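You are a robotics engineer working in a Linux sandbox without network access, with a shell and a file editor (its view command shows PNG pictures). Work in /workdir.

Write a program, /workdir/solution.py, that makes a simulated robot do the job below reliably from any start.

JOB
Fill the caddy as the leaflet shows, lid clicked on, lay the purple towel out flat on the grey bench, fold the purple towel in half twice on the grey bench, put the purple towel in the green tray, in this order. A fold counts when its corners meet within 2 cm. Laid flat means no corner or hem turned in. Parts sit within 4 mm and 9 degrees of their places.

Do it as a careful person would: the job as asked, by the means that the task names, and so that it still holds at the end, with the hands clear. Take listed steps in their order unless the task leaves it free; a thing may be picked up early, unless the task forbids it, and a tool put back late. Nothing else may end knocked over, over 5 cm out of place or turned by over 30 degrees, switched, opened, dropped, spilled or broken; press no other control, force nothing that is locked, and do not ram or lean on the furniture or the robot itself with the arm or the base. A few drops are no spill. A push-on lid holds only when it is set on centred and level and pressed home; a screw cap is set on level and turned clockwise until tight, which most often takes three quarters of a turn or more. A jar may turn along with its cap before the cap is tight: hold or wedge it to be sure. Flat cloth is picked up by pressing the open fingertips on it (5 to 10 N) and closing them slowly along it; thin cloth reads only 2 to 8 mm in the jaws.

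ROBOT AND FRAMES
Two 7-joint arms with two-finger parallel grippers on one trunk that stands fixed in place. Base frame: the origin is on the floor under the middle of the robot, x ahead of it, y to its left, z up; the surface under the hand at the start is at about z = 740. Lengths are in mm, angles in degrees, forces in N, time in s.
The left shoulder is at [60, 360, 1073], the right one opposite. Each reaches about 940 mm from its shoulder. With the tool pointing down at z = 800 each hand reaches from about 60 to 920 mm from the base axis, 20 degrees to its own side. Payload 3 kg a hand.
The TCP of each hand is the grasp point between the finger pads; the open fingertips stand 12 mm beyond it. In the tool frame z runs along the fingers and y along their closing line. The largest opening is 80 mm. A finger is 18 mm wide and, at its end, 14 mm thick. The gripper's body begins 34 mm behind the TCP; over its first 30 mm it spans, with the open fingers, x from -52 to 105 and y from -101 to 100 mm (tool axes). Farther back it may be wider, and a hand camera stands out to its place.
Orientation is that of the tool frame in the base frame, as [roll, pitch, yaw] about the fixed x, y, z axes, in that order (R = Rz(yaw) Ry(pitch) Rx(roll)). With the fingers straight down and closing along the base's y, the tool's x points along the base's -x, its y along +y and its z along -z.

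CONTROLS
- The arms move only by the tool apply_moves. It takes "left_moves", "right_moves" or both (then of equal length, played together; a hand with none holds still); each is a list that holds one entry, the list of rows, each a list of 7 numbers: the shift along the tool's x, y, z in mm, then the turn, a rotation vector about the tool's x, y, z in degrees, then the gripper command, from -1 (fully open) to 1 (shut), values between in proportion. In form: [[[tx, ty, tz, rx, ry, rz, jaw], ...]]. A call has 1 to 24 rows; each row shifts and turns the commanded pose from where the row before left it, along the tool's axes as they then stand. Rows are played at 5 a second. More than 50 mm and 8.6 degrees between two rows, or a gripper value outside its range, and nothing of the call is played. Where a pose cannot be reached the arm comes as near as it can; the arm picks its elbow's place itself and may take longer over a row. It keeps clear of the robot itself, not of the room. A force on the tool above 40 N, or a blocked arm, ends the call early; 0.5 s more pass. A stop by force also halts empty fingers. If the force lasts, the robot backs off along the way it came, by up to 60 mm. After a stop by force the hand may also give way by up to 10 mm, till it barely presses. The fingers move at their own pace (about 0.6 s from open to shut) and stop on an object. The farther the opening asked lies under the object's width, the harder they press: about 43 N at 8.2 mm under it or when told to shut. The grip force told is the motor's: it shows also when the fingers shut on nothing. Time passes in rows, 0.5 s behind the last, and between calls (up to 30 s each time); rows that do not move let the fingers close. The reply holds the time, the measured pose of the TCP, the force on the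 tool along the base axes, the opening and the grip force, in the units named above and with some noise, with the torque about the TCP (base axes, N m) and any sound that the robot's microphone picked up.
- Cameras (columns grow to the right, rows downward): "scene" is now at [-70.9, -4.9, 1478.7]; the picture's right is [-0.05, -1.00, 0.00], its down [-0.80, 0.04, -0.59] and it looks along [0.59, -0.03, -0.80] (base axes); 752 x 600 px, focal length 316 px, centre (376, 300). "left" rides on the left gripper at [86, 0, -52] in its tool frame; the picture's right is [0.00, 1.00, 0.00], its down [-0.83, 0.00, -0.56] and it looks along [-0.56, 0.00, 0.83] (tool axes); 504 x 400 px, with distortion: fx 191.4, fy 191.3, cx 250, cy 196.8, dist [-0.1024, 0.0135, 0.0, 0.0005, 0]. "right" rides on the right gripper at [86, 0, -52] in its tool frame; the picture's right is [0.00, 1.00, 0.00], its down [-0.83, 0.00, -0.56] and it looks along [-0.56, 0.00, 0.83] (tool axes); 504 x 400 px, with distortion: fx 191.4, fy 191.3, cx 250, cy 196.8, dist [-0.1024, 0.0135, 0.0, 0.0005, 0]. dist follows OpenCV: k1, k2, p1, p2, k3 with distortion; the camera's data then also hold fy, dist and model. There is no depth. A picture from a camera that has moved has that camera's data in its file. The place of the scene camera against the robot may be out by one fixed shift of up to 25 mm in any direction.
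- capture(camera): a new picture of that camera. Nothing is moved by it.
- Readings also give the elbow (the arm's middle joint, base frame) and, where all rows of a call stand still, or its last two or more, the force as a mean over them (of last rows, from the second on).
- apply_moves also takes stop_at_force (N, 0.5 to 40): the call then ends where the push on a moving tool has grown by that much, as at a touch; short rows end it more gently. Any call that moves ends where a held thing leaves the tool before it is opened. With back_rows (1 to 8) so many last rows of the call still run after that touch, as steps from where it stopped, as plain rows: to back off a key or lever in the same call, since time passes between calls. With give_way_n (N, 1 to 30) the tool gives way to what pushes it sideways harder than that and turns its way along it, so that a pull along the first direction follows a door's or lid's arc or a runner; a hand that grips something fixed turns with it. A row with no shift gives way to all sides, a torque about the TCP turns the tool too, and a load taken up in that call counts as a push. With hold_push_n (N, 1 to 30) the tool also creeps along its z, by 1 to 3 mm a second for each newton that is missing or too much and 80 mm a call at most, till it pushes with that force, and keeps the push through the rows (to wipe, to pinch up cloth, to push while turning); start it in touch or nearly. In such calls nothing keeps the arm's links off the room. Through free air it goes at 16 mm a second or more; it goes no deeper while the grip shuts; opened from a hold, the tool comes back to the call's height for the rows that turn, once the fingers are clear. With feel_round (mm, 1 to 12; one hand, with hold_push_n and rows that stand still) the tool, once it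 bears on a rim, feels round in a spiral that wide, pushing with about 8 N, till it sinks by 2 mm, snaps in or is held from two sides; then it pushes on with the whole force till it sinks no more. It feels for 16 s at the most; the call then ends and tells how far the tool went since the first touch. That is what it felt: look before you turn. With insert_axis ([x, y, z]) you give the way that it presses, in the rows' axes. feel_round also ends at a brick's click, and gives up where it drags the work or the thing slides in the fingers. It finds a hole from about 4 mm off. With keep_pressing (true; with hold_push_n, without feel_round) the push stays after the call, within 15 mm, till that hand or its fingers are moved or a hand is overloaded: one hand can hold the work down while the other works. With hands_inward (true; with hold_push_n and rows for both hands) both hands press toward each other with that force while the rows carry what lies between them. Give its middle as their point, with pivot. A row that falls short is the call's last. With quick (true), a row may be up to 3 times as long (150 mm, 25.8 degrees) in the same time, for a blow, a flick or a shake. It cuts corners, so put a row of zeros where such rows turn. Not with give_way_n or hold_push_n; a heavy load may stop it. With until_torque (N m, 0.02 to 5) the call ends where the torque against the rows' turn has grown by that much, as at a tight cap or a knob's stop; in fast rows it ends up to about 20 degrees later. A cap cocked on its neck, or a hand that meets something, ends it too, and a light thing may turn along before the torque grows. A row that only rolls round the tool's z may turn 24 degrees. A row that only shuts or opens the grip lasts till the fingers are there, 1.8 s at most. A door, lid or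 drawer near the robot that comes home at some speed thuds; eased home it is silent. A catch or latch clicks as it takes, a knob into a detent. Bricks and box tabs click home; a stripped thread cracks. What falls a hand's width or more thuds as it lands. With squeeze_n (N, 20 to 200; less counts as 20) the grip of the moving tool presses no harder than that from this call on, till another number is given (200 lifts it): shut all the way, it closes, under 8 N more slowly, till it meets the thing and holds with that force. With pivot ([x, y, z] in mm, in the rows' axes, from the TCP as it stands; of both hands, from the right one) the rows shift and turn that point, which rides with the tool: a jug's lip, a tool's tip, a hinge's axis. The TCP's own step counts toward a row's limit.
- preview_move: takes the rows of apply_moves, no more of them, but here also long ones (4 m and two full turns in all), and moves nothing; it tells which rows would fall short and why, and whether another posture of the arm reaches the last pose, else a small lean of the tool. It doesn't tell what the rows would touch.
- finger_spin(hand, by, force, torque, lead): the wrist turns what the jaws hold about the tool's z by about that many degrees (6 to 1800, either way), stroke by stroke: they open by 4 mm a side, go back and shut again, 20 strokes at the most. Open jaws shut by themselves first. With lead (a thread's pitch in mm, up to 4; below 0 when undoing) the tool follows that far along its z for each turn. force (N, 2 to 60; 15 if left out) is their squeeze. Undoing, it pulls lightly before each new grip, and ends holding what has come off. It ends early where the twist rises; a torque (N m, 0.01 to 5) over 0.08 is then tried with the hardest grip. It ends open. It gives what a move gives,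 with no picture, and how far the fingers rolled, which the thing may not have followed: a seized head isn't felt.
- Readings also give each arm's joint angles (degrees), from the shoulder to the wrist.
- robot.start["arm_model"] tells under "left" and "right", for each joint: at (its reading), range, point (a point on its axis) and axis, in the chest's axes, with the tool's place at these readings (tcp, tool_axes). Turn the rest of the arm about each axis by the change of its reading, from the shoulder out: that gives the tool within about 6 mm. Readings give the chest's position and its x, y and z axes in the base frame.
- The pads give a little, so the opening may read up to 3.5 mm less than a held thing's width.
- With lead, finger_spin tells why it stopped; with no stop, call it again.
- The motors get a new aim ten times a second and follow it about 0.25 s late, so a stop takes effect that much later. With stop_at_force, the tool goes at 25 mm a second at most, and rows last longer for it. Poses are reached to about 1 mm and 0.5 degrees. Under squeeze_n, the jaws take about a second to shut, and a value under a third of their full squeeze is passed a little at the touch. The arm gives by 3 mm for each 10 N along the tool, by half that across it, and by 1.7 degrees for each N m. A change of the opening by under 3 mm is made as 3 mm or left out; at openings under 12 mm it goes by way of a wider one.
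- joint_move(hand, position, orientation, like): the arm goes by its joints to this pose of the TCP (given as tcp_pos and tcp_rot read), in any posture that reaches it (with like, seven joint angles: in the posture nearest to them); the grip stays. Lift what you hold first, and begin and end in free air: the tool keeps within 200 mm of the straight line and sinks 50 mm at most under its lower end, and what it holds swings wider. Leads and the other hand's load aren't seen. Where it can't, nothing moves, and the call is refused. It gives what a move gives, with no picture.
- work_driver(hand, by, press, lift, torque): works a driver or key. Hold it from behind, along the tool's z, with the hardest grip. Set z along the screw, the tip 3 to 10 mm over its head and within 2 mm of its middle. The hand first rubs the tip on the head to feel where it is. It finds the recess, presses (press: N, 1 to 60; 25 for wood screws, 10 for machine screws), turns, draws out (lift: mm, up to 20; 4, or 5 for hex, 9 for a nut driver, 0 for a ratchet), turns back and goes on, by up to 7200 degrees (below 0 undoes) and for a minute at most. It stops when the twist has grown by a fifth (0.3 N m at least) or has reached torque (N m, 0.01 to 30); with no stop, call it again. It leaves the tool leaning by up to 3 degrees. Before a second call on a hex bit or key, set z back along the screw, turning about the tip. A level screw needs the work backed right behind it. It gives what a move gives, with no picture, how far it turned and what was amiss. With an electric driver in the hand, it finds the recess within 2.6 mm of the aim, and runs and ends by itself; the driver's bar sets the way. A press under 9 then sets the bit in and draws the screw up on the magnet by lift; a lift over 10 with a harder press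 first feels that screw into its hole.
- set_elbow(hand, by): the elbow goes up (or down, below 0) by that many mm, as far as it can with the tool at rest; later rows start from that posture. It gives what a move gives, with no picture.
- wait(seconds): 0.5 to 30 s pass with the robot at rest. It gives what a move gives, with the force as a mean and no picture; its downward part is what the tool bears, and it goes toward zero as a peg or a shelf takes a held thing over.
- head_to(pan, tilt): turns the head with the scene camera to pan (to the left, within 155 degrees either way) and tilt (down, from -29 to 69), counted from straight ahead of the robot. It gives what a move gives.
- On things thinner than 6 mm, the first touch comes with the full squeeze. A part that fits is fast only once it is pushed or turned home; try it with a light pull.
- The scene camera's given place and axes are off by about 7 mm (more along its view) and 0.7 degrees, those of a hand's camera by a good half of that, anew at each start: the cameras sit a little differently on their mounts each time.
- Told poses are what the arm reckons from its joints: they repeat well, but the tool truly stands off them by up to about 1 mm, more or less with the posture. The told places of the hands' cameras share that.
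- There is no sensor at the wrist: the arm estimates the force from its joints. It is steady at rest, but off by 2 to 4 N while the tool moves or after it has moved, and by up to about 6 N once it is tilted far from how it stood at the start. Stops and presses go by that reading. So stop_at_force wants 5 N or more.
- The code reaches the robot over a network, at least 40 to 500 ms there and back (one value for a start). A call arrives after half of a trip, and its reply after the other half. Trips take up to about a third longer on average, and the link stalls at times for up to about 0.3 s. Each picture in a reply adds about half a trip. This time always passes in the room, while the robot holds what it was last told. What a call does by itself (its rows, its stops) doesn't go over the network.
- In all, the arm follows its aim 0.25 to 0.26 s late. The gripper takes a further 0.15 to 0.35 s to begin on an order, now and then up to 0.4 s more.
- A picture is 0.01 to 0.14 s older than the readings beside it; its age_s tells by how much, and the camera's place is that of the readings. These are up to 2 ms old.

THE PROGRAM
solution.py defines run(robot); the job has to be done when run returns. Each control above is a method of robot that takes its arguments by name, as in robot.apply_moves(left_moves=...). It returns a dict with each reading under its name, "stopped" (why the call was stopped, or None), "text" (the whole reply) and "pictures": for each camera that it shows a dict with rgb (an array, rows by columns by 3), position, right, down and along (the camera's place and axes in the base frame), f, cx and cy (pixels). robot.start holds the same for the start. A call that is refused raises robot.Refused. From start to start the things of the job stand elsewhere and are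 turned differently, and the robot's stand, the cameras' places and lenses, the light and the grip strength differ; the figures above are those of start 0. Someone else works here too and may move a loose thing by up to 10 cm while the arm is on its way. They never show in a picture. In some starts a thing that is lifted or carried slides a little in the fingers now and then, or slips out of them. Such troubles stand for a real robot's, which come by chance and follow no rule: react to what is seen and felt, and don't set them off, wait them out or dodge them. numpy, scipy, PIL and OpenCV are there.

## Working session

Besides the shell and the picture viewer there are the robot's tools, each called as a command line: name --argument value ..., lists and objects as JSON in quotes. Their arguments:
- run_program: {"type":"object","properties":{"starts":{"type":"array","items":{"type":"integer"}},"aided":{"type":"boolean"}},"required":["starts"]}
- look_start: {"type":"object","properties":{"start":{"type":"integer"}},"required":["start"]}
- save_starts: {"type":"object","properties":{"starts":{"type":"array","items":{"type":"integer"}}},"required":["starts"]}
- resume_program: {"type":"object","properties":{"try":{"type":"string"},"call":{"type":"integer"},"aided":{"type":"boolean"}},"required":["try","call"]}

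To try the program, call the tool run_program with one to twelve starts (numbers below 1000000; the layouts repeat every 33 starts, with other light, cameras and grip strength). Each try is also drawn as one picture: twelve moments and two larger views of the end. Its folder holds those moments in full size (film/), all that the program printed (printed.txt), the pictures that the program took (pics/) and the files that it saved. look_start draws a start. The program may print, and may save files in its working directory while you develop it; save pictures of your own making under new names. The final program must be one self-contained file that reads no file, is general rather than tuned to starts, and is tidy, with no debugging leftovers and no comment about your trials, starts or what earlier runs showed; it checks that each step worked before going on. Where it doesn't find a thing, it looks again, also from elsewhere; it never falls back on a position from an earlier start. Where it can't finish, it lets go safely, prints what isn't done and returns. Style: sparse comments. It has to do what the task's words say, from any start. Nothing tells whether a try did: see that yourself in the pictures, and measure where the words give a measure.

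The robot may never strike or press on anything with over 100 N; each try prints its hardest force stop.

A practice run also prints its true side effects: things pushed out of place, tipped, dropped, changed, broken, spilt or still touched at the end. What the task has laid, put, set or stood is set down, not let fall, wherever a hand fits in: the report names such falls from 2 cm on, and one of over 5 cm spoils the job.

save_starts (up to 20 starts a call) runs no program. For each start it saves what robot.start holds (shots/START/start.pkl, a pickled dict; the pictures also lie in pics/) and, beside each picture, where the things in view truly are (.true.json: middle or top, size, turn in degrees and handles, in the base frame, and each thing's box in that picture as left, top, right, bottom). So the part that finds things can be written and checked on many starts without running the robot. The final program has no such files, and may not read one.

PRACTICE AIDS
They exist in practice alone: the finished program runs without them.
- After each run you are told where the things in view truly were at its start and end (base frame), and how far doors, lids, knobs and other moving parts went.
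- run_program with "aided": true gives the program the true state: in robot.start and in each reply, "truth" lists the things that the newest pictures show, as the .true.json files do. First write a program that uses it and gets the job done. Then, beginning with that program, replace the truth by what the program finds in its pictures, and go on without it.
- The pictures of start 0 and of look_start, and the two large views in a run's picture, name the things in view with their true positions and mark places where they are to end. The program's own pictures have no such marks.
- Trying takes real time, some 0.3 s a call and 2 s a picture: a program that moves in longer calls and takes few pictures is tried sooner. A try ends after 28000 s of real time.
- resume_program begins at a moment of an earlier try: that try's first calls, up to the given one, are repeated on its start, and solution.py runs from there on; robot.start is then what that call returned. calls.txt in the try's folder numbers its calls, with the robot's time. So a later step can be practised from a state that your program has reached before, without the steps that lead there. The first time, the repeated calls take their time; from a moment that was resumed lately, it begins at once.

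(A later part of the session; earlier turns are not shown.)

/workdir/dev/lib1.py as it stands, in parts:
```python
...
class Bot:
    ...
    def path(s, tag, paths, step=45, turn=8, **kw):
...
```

View /workdir/pics/a.png

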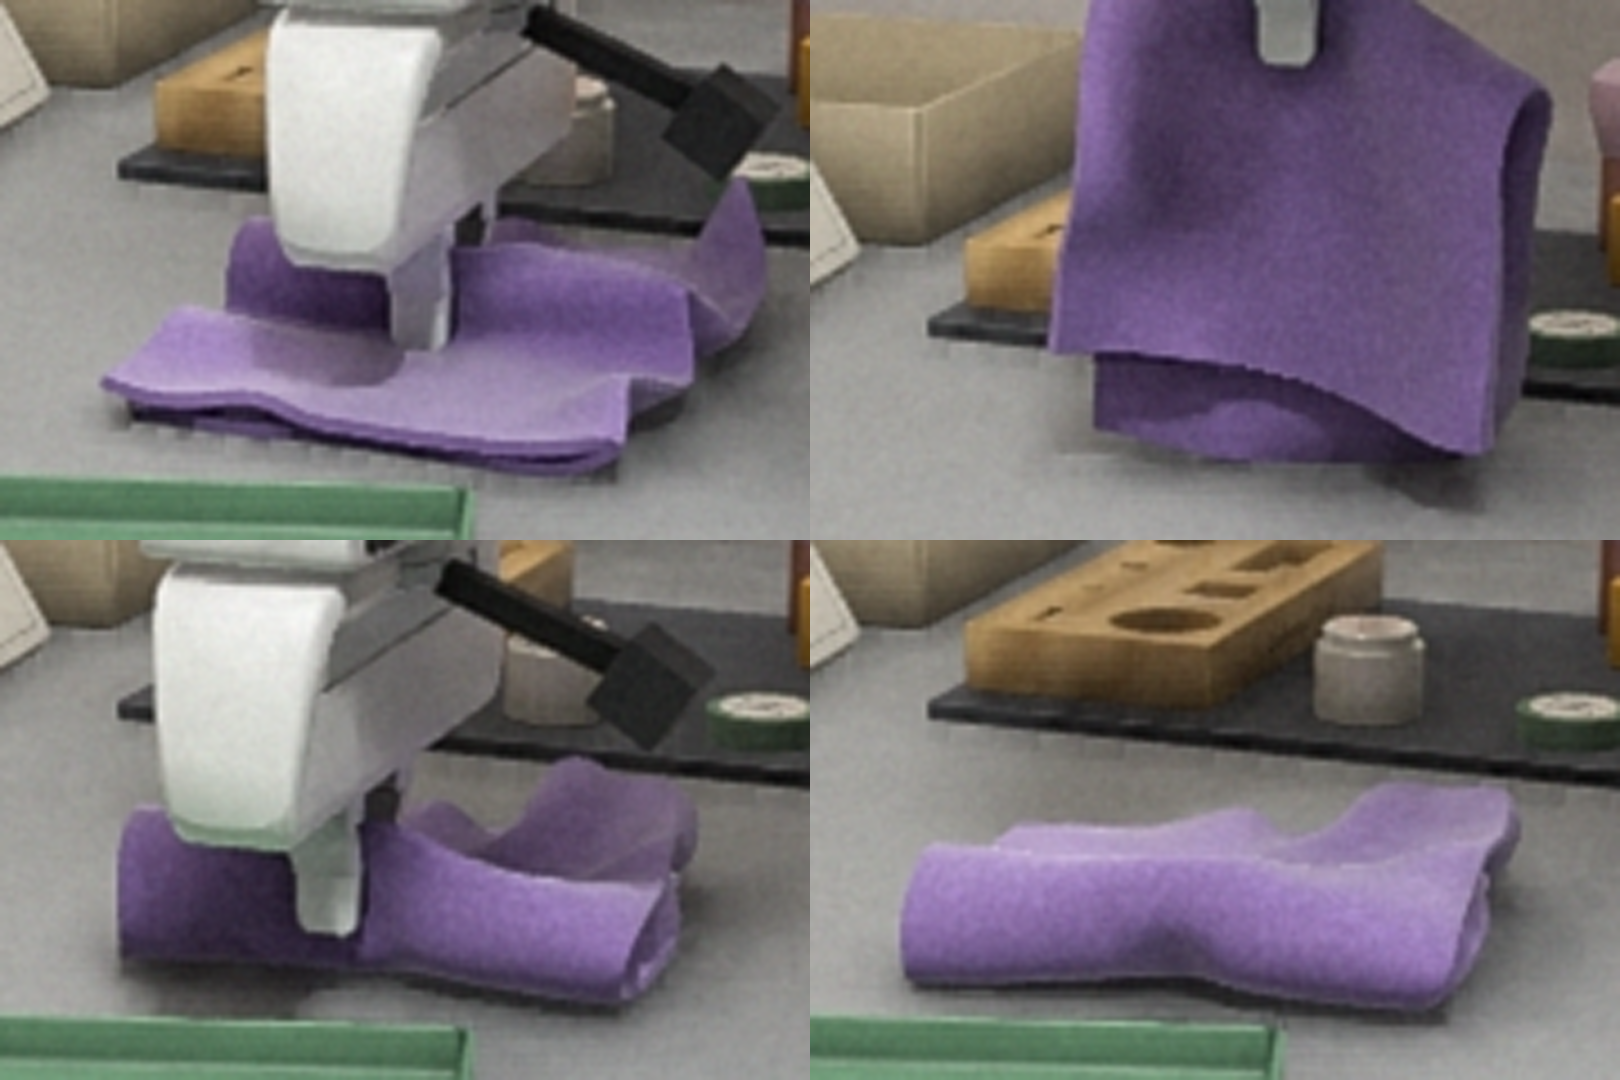

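```bash
cd /workdir; cat > dev/kin.py <<'E'
import numpy as np, pickle
from scipy.spatial.transform import Rotation as Rot
class Arm:
    def __init__(s, m, chest=(0,0,1073.1)):
        s.q0=np.array(m['at']); s.lim=np.array(m['range']); s.pt=np.array(m['point'])+chest
        s.ax=np.array(m['axis']); s.ax/=np.linalg.norm(s.ax,axis=1)[:,None]
        s.tcp=np.array(m['tcp'])+chest; s.R=Rot.from_matrix(np.array(m['tool_axes']).T).as_matrix()
    def fk(s,q):
        R=np.eye(3); t=np.zeros(3); P=[];A=[]
        for i in range(7):
            p=R@s.pt[i]+t; a=R@s.ax[i]; P.append(p); A.append(a)
            D=Rot.from_rotvec(a*np.radians(q[i]-s.q0[i])).as_matrix()
            R=D@R; t=D@(t-p)+p
        return R@s.tcp+t, R@s.R, np.array(P), np.array(A)
    def jac(s,q):
        p,R,P,A=s.fk(q)
        return p,R,np.vstack([np.cross(A,p-P).T,A.T])
E
cat > dev/cam.py <<'E'
import numpy as np, cv2
def project(pic, X):
    X=np.asarray(X,float); d=X-pic['position']
    x,y,z=d@pic['right'],d@pic['down'],d@pic['along']
    z=np.maximum(z,1e-3); x=x/z;y=y/z
    if 'dist' in pic:
        k1,k2,p1,p2,k3=pic['dist']; r2=x*x+y*y; g=1+k1*r2+k2*r2*r2+k3*r2**3
        x,y=x*g+2*p1*x*y+p2*(r2+2*x*x),y*g+p1*(r2+2*y*y)+2*p2*x*y
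    return np.stack([pic['f']*x+pic['cx'],pic.get('fy',pic['f'])*y+pic['cy']],-1)
def ortho(pic,x0,x1,y0,y1,z,res):
    xs=np.arange(x1,x0,-res); ys=np.arange(y1,y0,-res)
    X=np.stack(np.broadcast_arrays(xs[:,None],ys[None,:],z),-1)
    uv=project(pic,X).astype(np.float32)
    return cv2.remap(pic['rgb'],uv[...,0],uv[...,1],cv2.INTER_CUBIC)
E
python3 - <<'E'
import sys; sys.path.insert(0,'dev')
from kin import *; from cam import *
np.set_printoptions(precision=1,suppress=True,linewidth=150)
st=pickle.load(open('shots/13/start.pkl','rb')); a=Arm(st['arm_model']['right'])
for f,tag0 in (('runs/008_start13/log.pkl',1),('runs/010_start13/log.pkl',6)):
    tag,cam,r,l=pickle.load(open(f,'rb'))[tag0]
    q=l['right_joint angles']; p,R,P,A=a.fk(q); print(q,l['right_tcp_pos'],p,'\n elbow',P[3],A[3],'wrist',P[4],'caps',P[3]-60*A[3],P[3]+60*A[3])
# min-norm emulation
def track(q,p1,R1,w=np.ones(7),n=40):
    q=np.array(q,float); p0,R0,_=a.jac(q); rv=Rot.from_matrix(R1@R0.T).as_rotvec()
    for i in range(1,n+1):
        pt=p0+(np.array(p1)-p0)*i/n; Rt=Rot.from_rotvec(rv*i/n).as_matrix()@R0
        for _ in range(2):
            p,R,J=a.jac(q); e=np.r_[pt-p,Rot.from_matrix(Rt@R.T).as_rotvec()]
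            q+=np.degrees(w*(np.linalg.pinv(J*w)@e))
    return q
lg=pickle.load(open('runs/007_start13/log.pkl','rb'))+pickle.load(open('runs/008_start13/log.pkl','rb'))+pickle.load(open('runs/004_start1/log.pkl','rb'))
prev=None
for tag,cam,r,l in lg:
    q=np.array(l['right_joint angles'])
    if prev is not None and np.abs(q-prev).max()>3:
        p,R,_=a.jac(q); print(tag,q,'pred err',track(prev,p,R)-q)
    prev=q
L=pickle.load(open('runs/004_start1/log.pkl','rb'))
ims=[ortho(L[i][2]['pictures']['right'],490,630,-380,-130,776,0.25) for i in (2,3,8)]
ims.append(cv2.resize(ortho(L[4][2]['pictures']['right'],200,480,-700,-200,740,0.5),ims[0].shape[1::-1]))
cv2.imwrite('pics/a.png',np.vstack([np.hstack(ims[:2]),np.hstack(ims[2:])])[...,::-1])
E
```

```text
[39.7, -22.6, -22.8, 148.3, -10.5, 53.2, 73.6] [449.9, -243.8, 1021.8] [ 449.8 -243.5 1021.8] 
 elbow [  41.  -417.3 1394. ] [-0.3  0.9  0.1] wrist [ 370.2 -281.  1228.8] caps [  59.8 -473.6 1385.1] [  22.2 -361.1 1403. ]
[82.1, -14.5, -67.9, 147.4, -20.9, 40.3, 41.4] [480.6, -239.3, 935.3] [ 480.5 -239.9  935.3] 
 elbow [ 128.9 -419.2 1386.8] [-0.2  0.9  0.2] wrist [ 406.  -285.4 1142.6] caps [ 143.9 -475.6 1372.8] [ 114.  -362.8 1400.7]
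 [ 22.   25.2  12.4 145.2 -26.8  11.2 103.7] pred err [ 8.3 -0.8 -5.9  0.8 12.3 -1.3 -9.2]
hang [  6.9  18.   21.9  95.4  -7.5  68.2 105.3] pred err [ 2.3 -0.3 -2.7  0.   0.9 -0.1 -0.6]
l1 [  7.6   7.4  23.3 122.7  -4.1  50.8 107.9] pred err [-0.6  0.   0.6 -0.  -0.1  0.   0.1]
l2 [ 51.5  19.2  -2.3 156.5   7.1   4.6 116.9] pred err [-20.1   0.8  11.2  -1.5 -38.2   1.7  28.5]
off [ 50.6 -18.3 -28.1 147.3 -11.5  49.6  71.1] pred err [-11.5   1.4  11.5   0.2   4.9  -0.6  -3.7]
 [ 39.7 -22.6 -22.8 148.3 -10.5  53.2  73.6] pred err [ 6.  -1.1 -5.9 -0.1 -3.1  0.5  2.4]
pinched [ 40.3  37.6 -10.8 117.6  15.2  25.8 103.1] pred err [ 3.7  0.6 -3.4 -0.3  4.7  0.7 -3.2]
mid [ 51.4   6.6 -14.7 144.4   3.4  29.6 108.8] pred err [-0.3 -0.   0.2  0.  -0.1 -0.   0. ]
down [ 60.7  18.3  -8.5 156.3  26.    6.3 101.7] pred err [ -7.4  -0.5   4.6   0.8 -12.2  -0.9   9.1]
off [ 130.7   41.3 -116.8  147.6   42.    61.6   23.3] pred err [-78.6 -64.8  80.2   2.3 -60.  -10.9  45.8]
over [  4.9 -10.9   8.7 142.    2.1  49.   11.9] pred err [ 121.2   37.1 -122.8   -1.4   27.4    5.8  -20.6]
c0 [  4.    9.6   8.  135.   -2.   35.5  13.4] pred err [ 0.1 -0.  -0.1  0.   0.  -0.  -0. ]
c1 [  4.5  20.7   6.4 127.5  -4.6  31.7  14.9] pred err [-0.  0.  0. -0. -0.  0.  0.]
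pins [  4.  -21.    6.6 164.6   4.1  36.3   6.7] pred err [ 0.  0. -0.  0. -0. -0.  0.]
pins2 [-13.  -28.2  30.  173.7  25.4  34.1  -7.7] pred err [ 18.    2.3 -24.    0.9 -20.   -2.6  13.3]
pins3 [ -42.5  -74.2   76.   173.8   74.2   75.3 -126.5] pred err [ 46.7  40.2 -65.6   6.5 -64.6 -41.8  41.1]
pins4 [ -45.6  -94.4   81.8  173.6   82.1   95.  -152.9] pred err [  5.1  22.1  -7.5   1.   -9.6 -21.4   4.2]
c2 [ -80.8  -78.8   87.9  135.8   80.5   83.6 -126.1] pred err [ -0.8 -11.5  -2.7  -0.2   6.1  10.2  -1. ]
```

View /workdir/pics/a.png

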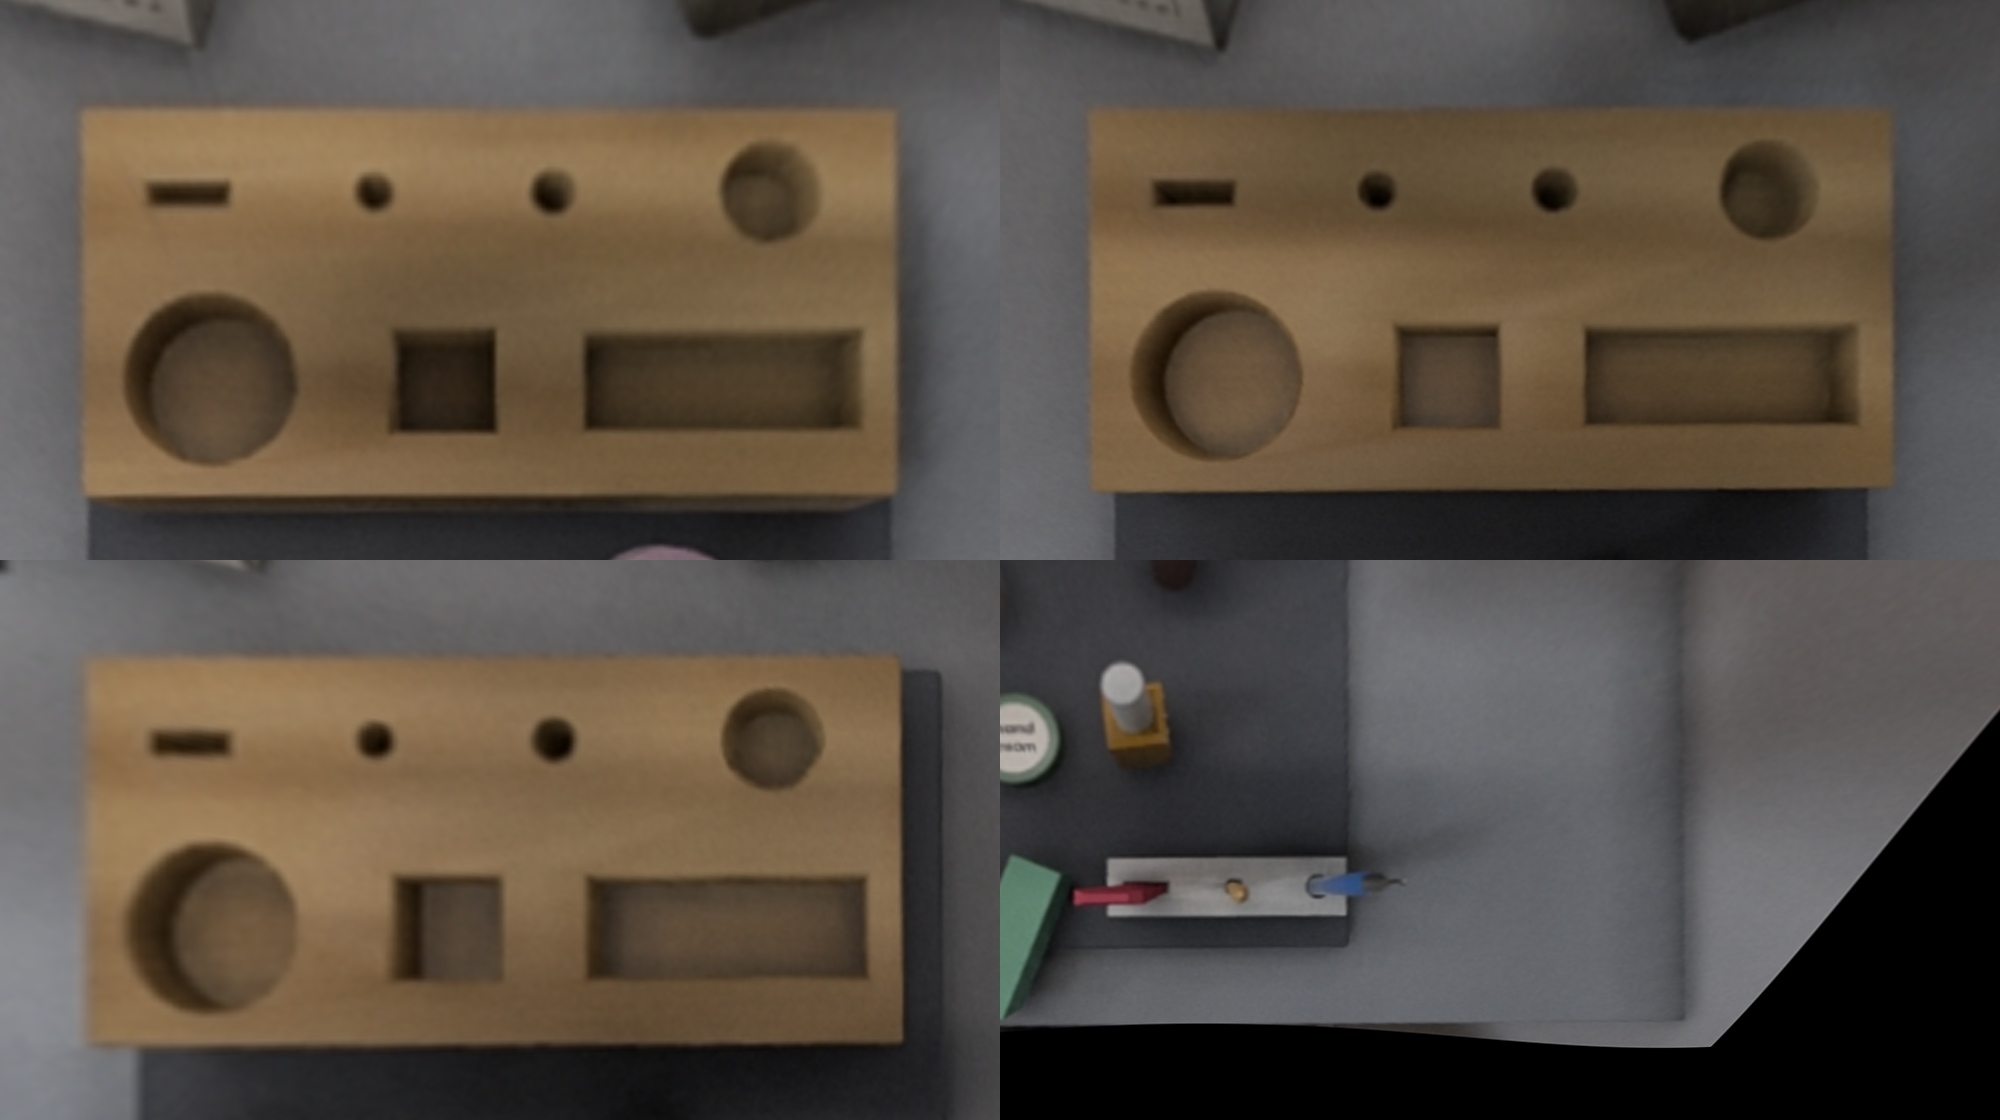

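```bash
mkdir -p /workdir/src && cd /workdir && cat > src/10_core.py <<'E'
"""Fills the manicure caddy, then spreads, folds and puts away the purple towel. Lengths in mm, angles in degrees."""
import cv2
import numpy as np
from scipy import ndimage
from scipy.spatial.transform import Rotation

BENCH = 740.0
UP = np.array([0.0, 0.0, 1.0])
TIP = 12.0


class Trouble(Exception):
    """A step cannot be finished."""


def say(*words):
    print(*words, flush=True)


# ---------------------------------------------------------------- geometry

def vec(*parts):
    return np.hstack(parts).astype(float)


def norm(v):
    return float(np.linalg.norm(v))


def unit(v):
    v = np.asarray(v, float)
    return v / max(norm(v), 1e-9)


def across(v):
    return np.array([-v[1], v[0]])


def heading(v):
    return float(np.degrees(np.arctan2(v[1], v[0])))


def toward(angle):
    return np.array([np.cos(np.radians(angle)), np.sin(np.radians(angle))])


def wrap(angle, period=360.0):
    return (angle + period / 2) % period - period / 2


def turn(rotvec):
    return cv2.Rodrigues(np.radians(np.asarray(rotvec, float)))[0]


def turn_of(R):
    return Rotation.from_matrix(R).as_rotvec(degrees=True)


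def yawed(angle):
    return turn([0, 0, angle])


def down(yaw, pitch=0.0, roll=0.0):
    """Tool pointing down with its camera looking towards yaw; pitch lifts the camera's side."""
    return yawed(yaw) @ np.diag([-1.0, 1.0, -1.0]) @ turn([0, pitch, 0]) @ turn([roll, 0, 0])


class Pose:
    def __init__(self, p, R=None):
        self.p = np.array(p, float)
        self.R = np.eye(3) if R is None else np.array(R, float)

    def __mul__(self, other):
        return Pose(self.p + self.R @ other.p, self.R @ other.R)

    def __call__(self, points):
        return np.asarray(points, float) @ self.R.T + self.p

    def inv(self):
        return Pose(-self.R.T @ self.p, self.R.T)

    def shifted(self, by):
        return Pose(self.p + by, self.R)

    def at_height(self, z):
        return Pose(vec(self.p[:2], z), self.R)

    def nudged(self, step):
        return Pose(self.p + step[:3], turn(step[3:]) @ self.R)

    def offset_to(self, other):
        return vec(other.p - self.p, turn_of(other.R @ self.R.T))

    def steps_to(self, other, n):
        whole = self.offset_to(other)
        return [self.nudged(whole * (i + 1) / n) for i in range(n)]

    def count_to(self, other, mm, degrees):
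        whole = self.offset_to(other)
        return int(max(1, np.ceil(norm(whole[:3]) / mm), np.ceil(norm(whole[3:]) / degrees)))

    @property
    def tilt(self):
        return float(np.degrees(np.arccos(np.clip(self.R[2, 2], -1, 1))))


# ---------------------------------------------------------------- arms

class Chain:
    """Kinematics of one arm, for choosing postures and foreseeing where its elbow goes."""

    def __init__(self, model, chest):
        self.zero = np.array(model["at"], float)
        self.limits = np.array(model["range"], float)
        self.points = np.array(model["point"], float) + chest
        self.axes = np.array([unit(a) for a in model["axis"]])
        self.tool = Pose(np.array(model["tcp"]) + chest, Rotation.from_matrix(np.array(model["tool_axes"]).T).as_matrix())
        self.shoulder = self.points[0]
        self.side = np.sign(self.shoulder[1])

    def forward(self, q):
        R, t = np.eye(3), np.zeros(3)
        points, axes = np.empty((7, 3)), np.empty((7, 3))
        for i in range(7):
            points[i], axes[i] = R @ self.points[i] + t, R @ self.axes[i]
            step = turn(axes[i] * (q[i] - self.zero[i]))
            R, t = step @ R, step @ (t - points[i]) + points[i]
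        return Pose(t, R) * self.tool, points, axes

    def converge(self, q, goal, inward=None, rounds=2):
        """Smallest joint change to a pose; with inward, the elbow also stands that far in from the arm's plane."""
        q = np.array(q, float)
        side = vec(-self.side * across(unit(goal.p[:2] - self.shoulder[:2])), 0)
        for _ in range(rounds):
            tool, points, axes = self.forward(q)
            error = tool.offset_to(goal)
            jacobian = np.vstack([np.radians(np.cross(axes, tool.p - points).T), axes.T])
            if inward is not None:
                row = np.radians(np.cross(axes, points[3] - points) @ side) * (np.arange(7) < 3)
                jacobian = np.vstack([jacobian, row])
                error = vec(error, inward - (points[3] - self.shoulder) @ side)
            if norm(error) < 0.05:
                break
            step = jacobian.T @ np.linalg.solve(jacobian @ jacobian.T + 1e-3 * np.eye(len(error)), error)
            q += step * min(1.0, 25 / np.abs(step).max())
        return q, norm(error)

    def posture(self, goal, inward):
        reach = goal.p[:2] - self.shoulder[:2]
        bearing = heading(reach)
        facing = heading(np.cross(goal.R[:, 1], UP))
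        lean = np.clip((norm(reach) - 450) / 5, -30, 50)
        swing = np.degrees(np.arcsin(min(inward / 330, 1)))
        sense = np.sign(self.axes[0, 2])
        roll = (-self.side * -1 * (facing - bearing) + 209) % 360 - 209
        first = np.degrees(np.arctan2(swing, lean)) if swing else 0.0
        seeds = [[sense * bearing, lean, 0, 130, 0, 45, roll]]
        if swing:
            fold = wrap(first, 180)
            seeds.insert(0, [sense * bearing + fold, np.hypot(lean, swing) * (1 if abs(first) <= 90 else -1), -fold, 130, 0, 45, roll])
        found = []
        for seed in seeds:
            q, error = self.converge(seed, goal, inward, 14)
            q[6] = (q[6] + 225) % 360 - 225
            if error < 0.5 and self.slack(q) > 0:
                found.append(q)
        return max(found, key=self.slack) if found else None

    def slack(self, q):
        return float(np.minimum(q - self.limits[:, 0], self.limits[:, 1] - q).min())

    def follow(self, q, poses):
        """The postures passed through on straight moves to these poses; None where that fails."""
        here, passed = self.forward(q)[0], [np.array(q, float)]
        for pose in poses:
            for step in here.steps_to(pose, here.count_to(pose, 40, 15)):
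                q, error = self.converge(q, step, rounds=3)
                if error > 3:
                    return None
                passed.append(q)
            here = pose
        return passed

    def outermost(self, q):
        """The least y that the arm's links take up."""
        _, points, axes = self.forward(q)
        elbow = points[3, 1] - 75 * abs(axes[3, 1]) - 60
        wrist = points[4, 1] - 70 * abs(axes[5, 1]) - 55
        return min(elbow, wrist, points[6, 1] - 60)
E
cat > dev/k1.py <<'E'
import pickle,time
exec(open('src/10_core.py').read())
np.set_printoptions(precision=0,suppress=True,linewidth=150)
st=pickle.load(open('shots/13/start.pkl','rb'))
for h,sg in (('right',-1),('left',1)):
    c=Chain(st['arm_model'][h],np.array(st['chest position']))
    for p,yaw,pitch in (((500,253,1000),0,0),((317,312,840),0,0),((317,312,840),0,15),((317,312,840),0,25),((317,312,950),0,15),((430,253,960),0,25),((560,253,900),-90,0),((560,253,900),90,0),((560,253,900),-150,0),((320,80,760),-90,0),((260,368,770),0,30),((436,507,770),-90,0)):
        g=Pose([p[0],sg*p[1],p[2]],down(sg*yaw,pitch))
        for inw in (0,80,160):
            t=time.time(); q=c.posture(g,inw); t=time.time()-t
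            if h=='right' or inw==80: print(h,p,sg*yaw,pitch,inw,q,q is not None and (c.forward(q)[1][3],round(c.outermost(q)),round(c.slack(q))),round(t*1000))
E
python3 dev/k1.py
```

```text
right (500, 253, 1000) 0 0 0 [ 14. -11.  -0. 142.   0.  49.  14.] (array([  81., -355., 1399.]), -488, 32) 11
right (500, 253, 1000) 0 0 80 [ 139.   18. -126.  142.   19.   51.   -0.] (array([  65., -277., 1389.]), -408, 25) 30
right (500, 253, 1000) 0 0 160 [ 121.   32. -110.  140.   36.   58.  -13.] (array([  53., -197., 1356.]), -356, 34) 25
right (317, 312, 840) 0 0 0 None False 17
right (317, 312, 840) 0 0 80 None False 29
right (317, 312, 840) 0 0 160 None False 26
right (317, 312, 840) 0 15 0 [ 10. -10.   0. 171.   5.  34.   6.] (array([  86., -355., 1399.]), -489, 3) 12
right (317, 312, 840) 0 15 80 [-40. -16.  58. 170.  29.  38. -11.] (array([  70., -277., 1389.]), -418, 4) 30
right (317, 312, 840) 0 15 160 [-55. -29.  78. 168.  48.  47. -25.] (array([  47., -200., 1357.]), -394, 6) 17
right (317, 312, 840) 0 25 0 [  6.  -5.   3. 164.   6.  46.   4.] (array([ 115., -350., 1395.]), -484, 10) 10
right (317, 312, 840) 0 25 80 [-60. -14.  74. 163.  25.  49. -10.] (array([ 100., -271., 1385.]), -421, 11) 31
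right (317, 312, 840) 0 25 160 [-68. -29.  86. 162.  41.  57. -22.] (array([  81., -193., 1353.]), -398, 12) 26
right (317, 312, 950) 0 15 0 [ 10. -33.  -1. 167.   2.  60.   8.] (array([ -41., -379., 1383.]), -513, 7) 15
right (317, 312, 950) 0 15 80 [-13. -35.  25. 167.  17.  63.  -5.] (array([ -51., -300., 1374.]), -432, 7) 24
right (317, 312, 950) 0 15 160 [-32. -43.  45. 166.  32.  68. -17.] (array([ -58., -220., 1343.]), -409, 8) 23
right (430, 253, 960) 0 25 0 [  7.  -4.   6. 139.   7.  70.  10.] (array([ 116., -344., 1394.]), -477, 35) 11
right (430, 253, 960) 0 25 80 [-62. -16.  74. 138.  20.  73.  -2.] (array([  99., -266., 1383.]), -396, 36) 27
right (430, 253, 960) 0 25 160 [-71. -32.  81. 137.  32.  80. -13.] (array([  86., -186., 1348.]), -356, 37) 23
right (560, 253, 900) 90 0 0 [ 12.   9.   0. 135.   0.  36. -78.] (array([ 190., -332., 1371.]), -466, 39) 7
right (560, 253, 900) 90 0 80 [ 70.  18. -57. 134.  24.  38. -95.] (array([ 173., -254., 1361.]), -385, 40) 16
right (560, 253, 900) 90 0 160 [  85.   33.  -73.  132.   45.   47. -109.] (array([ 154., -176., 1326.]), -346, 42) 26
right (560, 253, 900) -90 0 0 [ 12.   9.  -0. 135.   0.  36. 102.] (array([ 190., -332., 1371.]), -466, 17) 10
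right (560, 253, 900) -90 0 80 [ 70.  18. -57. 134.  24.  38.  85.] (array([ 173., -254., 1361.]), -385, 34) 22
right (560, 253, 900) -90 0 160 [ 85.  33. -73. 132.  45.  47.  71.] (array([ 154., -176., 1326.]), -346, 42) 25
right (560, 253, 900) 150 0 0 [  12.    9.    0.  135.    0.   36. -138.] (array([ 190., -332., 1371.]), -466, 39) 10
right (560, 253, 900) 150 0 80 [  70.   18.  -57.  134.   24.   38. -155.] (array([ 173., -254., 1361.]), -385, 40) 26
right (560, 253, 900) 150 0 160 [  85.   33.  -73.  132.   45.   47. -169.] (array([ 154., -176., 1326.]), -346, 40) 29
right (320, 80, 760) 90 0 0 [ 47.  19.  -0. 156.  -0.   4. -43.] (array([ 184., -226., 1344.]), -337, 18) 13
right (320, 80, 760) 90 0 80 [-99. -23. 158. 152.  52.  11. -81.] (array([ 122., -175., 1335.]), -272, 6) 48
right (320, 80, 760) 90 0 160 [-72. -32. 134. 149.  73.  24. -95.] (array([  51., -135., 1309.]), -223, 25) 33
right (260, 368, 770) 0 30 0 [ -3.   9.   1. 169.  -2.  32.   0.] (array([ 188., -365., 1373.]), -500, 5) 15
right (260, 368, 770) 0 30 80 [-124.  -14.  132.  168.   24.   35.  -18.] (array([ 185., -285., 1365.]), -462, 6) 46
right (260, 368, 770) 0 30 160 [-103.  -27.  118.  166.   45.   43.  -33.] (array([ 170., -204., 1338.]), -434, 8) 39
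right (436, 507, 770) 90 0 0 [ -21.   19.    0.  153.   -0.    8. -111.] (array([ 228., -426., 1346.]), -595, 21) 8
right (436, 507, 770) 90 0 80 None False 43
right (436, 507, 770) 90 0 160 [-140.  -33.  132.  147.   68.   26. -160.] (array([ 266., -269., 1310.]), -567, 24) 31
left (500, 253, 1000) 0 0 80 [ 139.   18. -126.  142.   19.   51.   -0.] (array([  65.,  276., 1389.]), 127, 25) 15
left (317, 312, 840) 0 0 80 None False 16
left (317, 312, 840) 0 15 80 [-40. -16.  58. 170.  29.  38. -11.] (array([  70.,  277., 1389.]), 147, 4) 12
left (317, 312, 840) 0 25 80 [-60. -14.  74. 163.  25.  49. -10.] (array([ 100.,  271., 1385.]), 140, 11) 21
left (317, 312, 950) 0 15 80 [-13. -35.  25. 167.  17.  63.  -5.] (array([ -51.,  299., 1374.]), 167, 7) 9
left (430, 253, 960) 0 25 80 [-62. -16.  74. 138.  20.  73.  -2.] (array([  99.,  265., 1383.]), 125, 36) 23
left (560, 253, 900) -90 0 80 [ 70.  18. -57. 134.  24.  38. -95.] (array([ 173.,  254., 1361.]), 121, 40) 8
left (560, 253, 900) 90 0 80 [ 70.  18. -57. 134.  24.  38.  85.] (array([ 173.,  254., 1361.]), 121, 34) 3
left (560, 253, 900) -150 0 80 [  70.   18.  -57.  134.   24.   38. -155.] (array([ 173.,  254., 1361.]), 121, 40) 3
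left (320, 80, 760) -90 0 80 [-100.  -23.  158.  152.   52.   11.  -82.] (array([ 123.,  175., 1335.]), -31, 6) 10
left (260, 368, 770) 0 30 80 [-124.  -14.  132.  168.   24.   35.  -18.] (array([ 185.,  285., 1365.]), 152, 6) 10
left (436, 507, 770) -90 0 80 None False 9
```

```bash
cd /workdir && ls && ls dev src runs && cat src/10_core.py && nproc && free -g
```

```text
dev
pics
runs
shots
solution.py
src
start0
tab.py
truth.pkl
dev:
cam.py
k1.py
kin.py
last.py
lib0.py
lib1.py
mont.py
t1.py
t2.py
t3.py
t4.py
t5.py

runs:
003_start1
004_start1
005_start13
006_start13
007_start13
008_start13
009_start13
010_start13

src:
10_core.py
"""Fills the manicure caddy, then spreads, folds and puts away the purple towel. Lengths in mm, angles in degrees."""
import cv2
import numpy as np
from scipy import ndimage
from scipy.spatial.transform import Rotation

BENCH = 740.0
UP = np.array([0.0, 0.0, 1.0])
TIP = 12.0


class Trouble(Exception):
    """A step cannot be finished."""


def say(*words):
    print(*words, flush=True)


# ---------------------------------------------------------------- geometry

def vec(*parts):
    return np.hstack(parts).astype(float)


def norm(v):
    return float(np.linalg.norm(v))


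def unit(v):
    v = np.asarray(v, float)
    return v / max(norm(v), 1e-9)


def across(v):
    return np.array([-v[1], v[0]])


def heading(v):
    return float(np.degrees(np.arctan2(v[1], v[0])))


def toward(angle):
    return np.array([np.cos(np.radians(angle)), np.sin(np.radians(angle))])


def wrap(angle, period=360.0):
    return (angle + period / 2) % period - period / 2


def turn(rotvec):
    return cv2.Rodrigues(np.radians(np.asarray(rotvec, float)))[0]


def turn_of(R):
    return Rotation.from_matrix(R).as_rotvec(degrees=True)


def yawed(angle):
    return turn([0, 0, angle])


def down(yaw, pitch=0.0, roll=0.0):
    """Tool pointing down with its camera looking towards yaw; pitch lifts the camera's side."""
    return yawed(yaw) @ np.diag([-1.0, 1.0, -1.0]) @ turn([0, pitch, 0]) @ turn([roll, 0, 0])


class Pose:
    def __init__(self, p, R=None):
        self.p = np.array(p, float)
        self.R = np.eye(3) if R is None else np.array(R, float)

    def __mul__(self, other):
        return Pose(self.p + self.R @ other.p, self.R @ other.R)

    def __call__(self, points):
        return np.asarray(points, float) @ self.R.T + self.p

    def inv(self):
        return Pose(-self.R.T @ self.p, self.R.T)

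    def shifted(self, by):
        return Pose(self.p + by, self.R)

    def at_height(self, z):
        return Pose(vec(self.p[:2], z), self.R)

    def nudged(self, step):
        return Pose(self.p + step[:3], turn(step[3:]) @ self.R)

    def offset_to(self, other):
        return vec(other.p - self.p, turn_of(other.R @ self.R.T))

    def steps_to(self, other, n):
        whole = self.offset_to(other)
        return [self.nudged(whole * (i + 1) / n) for i in range(n)]

    def count_to(self, other, mm, degrees):
        whole = self.offset_to(other)
        return int(max(1, np.ceil(norm(whole[:3]) / mm), np.ceil(norm(whole[3:]) / degrees)))

    @property
    def tilt(self):
        return float(np.degrees(np.arccos(np.clip(self.R[2, 2], -1, 1))))


# ---------------------------------------------------------------- arms

class Chain:
    """Kinematics of one arm, for choosing postures and foreseeing where its elbow goes."""

    def __init__(self, model, chest):
        self.zero = np.array(model["at"], float)
        self.limits = np.array(model["range"], float)
        self.points = np.array(model["point"], float) + chest
        self.axes = np.array([unit(a) for a in model["axis"]])
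        self.tool = Pose(np.array(model["tcp"]) + chest, Rotation.from_matrix(np.array(model["tool_axes"]).T).as_matrix())
        self.shoulder = self.points[0]
        self.side = np.sign(self.shoulder[1])

    def forward(self, q):
        R, t = np.eye(3), np.zeros(3)
        points, axes = np.empty((7, 3)), np.empty((7, 3))
        for i in range(7):
            points[i], axes[i] = R @ self.points[i] + t, R @ self.axes[i]
            step = turn(axes[i] * (q[i] - self.zero[i]))
            R, t = step @ R, step @ (t - points[i]) + points[i]
        return Pose(t, R) * self.tool, points, axes

    def converge(self, q, goal, inward=None, rounds=2):
        """Smallest joint change to a pose; with inward, the elbow also stands that far in from the arm's plane."""
        q = np.array(q, float)
        side = vec(-self.side * across(unit(goal.p[:2] - self.shoulder[:2])), 0)
        for _ in range(rounds):
            tool, points, axes = self.forward(q)
            error = tool.offset_to(goal)
            jacobian = np.vstack([np.radians(np.cross(axes, tool.p - points).T), axes.T])
            if inward is not None:
                row = np.radians(np.cross(axes, points[3] - points) @ side) * (np.arange(7) < 3)
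                jacobian = np.vstack([jacobian, row])
                error = vec(error, inward - (points[3] - self.shoulder) @ side)
            if norm(error) < 0.05:
                break
            step = jacobian.T @ np.linalg.solve(jacobian @ jacobian.T + 1e-3 * np.eye(len(error)), error)
            q += step * min(1.0, 25 / np.abs(step).max())
        return q, norm(error)

    def posture(self, goal, inward):
        reach = goal.p[:2] - self.shoulder[:2]
        bearing = heading(reach)
        facing = heading(np.cross(goal.R[:, 1], UP))
        lean = np.clip((norm(reach) - 450) / 5, -30, 50)
        swing = np.degrees(np.arcsin(min(inward / 330, 1)))
        sense = np.sign(self.axes[0, 2])
        roll = (-self.side * -1 * (facing - bearing) + 209) % 360 - 209
        first = np.degrees(np.arctan2(swing, lean)) if swing else 0.0
        seeds = [[sense * bearing, lean, 0, 130, 0, 45, roll]]
        if swing:
            fold = wrap(first, 180)
            seeds.insert(0, [sense * bearing + fold, np.hypot(lean, swing) * (1 if abs(first) <= 90 else -1), -fold, 130, 0, 45, roll])
        found = []
        for seed in seeds:
            q, error = self.converge(seed, goal, inward, 14)
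            q[6] = (q[6] + 225) % 360 - 225
            if error < 0.5 and self.slack(q) > 0:
                found.append(q)
        return max(found, key=self.slack) if found else None

    def slack(self, q):
        return float(np.minimum(q - self.limits[:, 0], self.limits[:, 1] - q).min())

    def follow(self, q, poses):
        """The postures passed through on straight moves to these poses; None where that fails."""
        here, passed = self.forward(q)[0], [np.array(q, float)]
        for pose in poses:
            for step in here.steps_to(pose, here.count_to(pose, 40, 15)):
                q, error = self.converge(q, step, rounds=3)
                if error > 3:
                    return None
                passed.append(q)
            here = pose
        return passed

    def outermost(self, q):
        """The least y that the arm's links take up."""
        _, points, axes = self.forward(q)
        elbow = points[3, 1] - 75 * abs(axes[3, 1]) - 60
        wrist = points[4, 1] - 70 * abs(axes[5, 1]) - 55
        return min(elbow, wrist, points[6, 1] - 60)
2
               total        used        free      shared  buff/cache   available
Mem:               3           0           3           0           0           3
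Swap:              0           0           0
```

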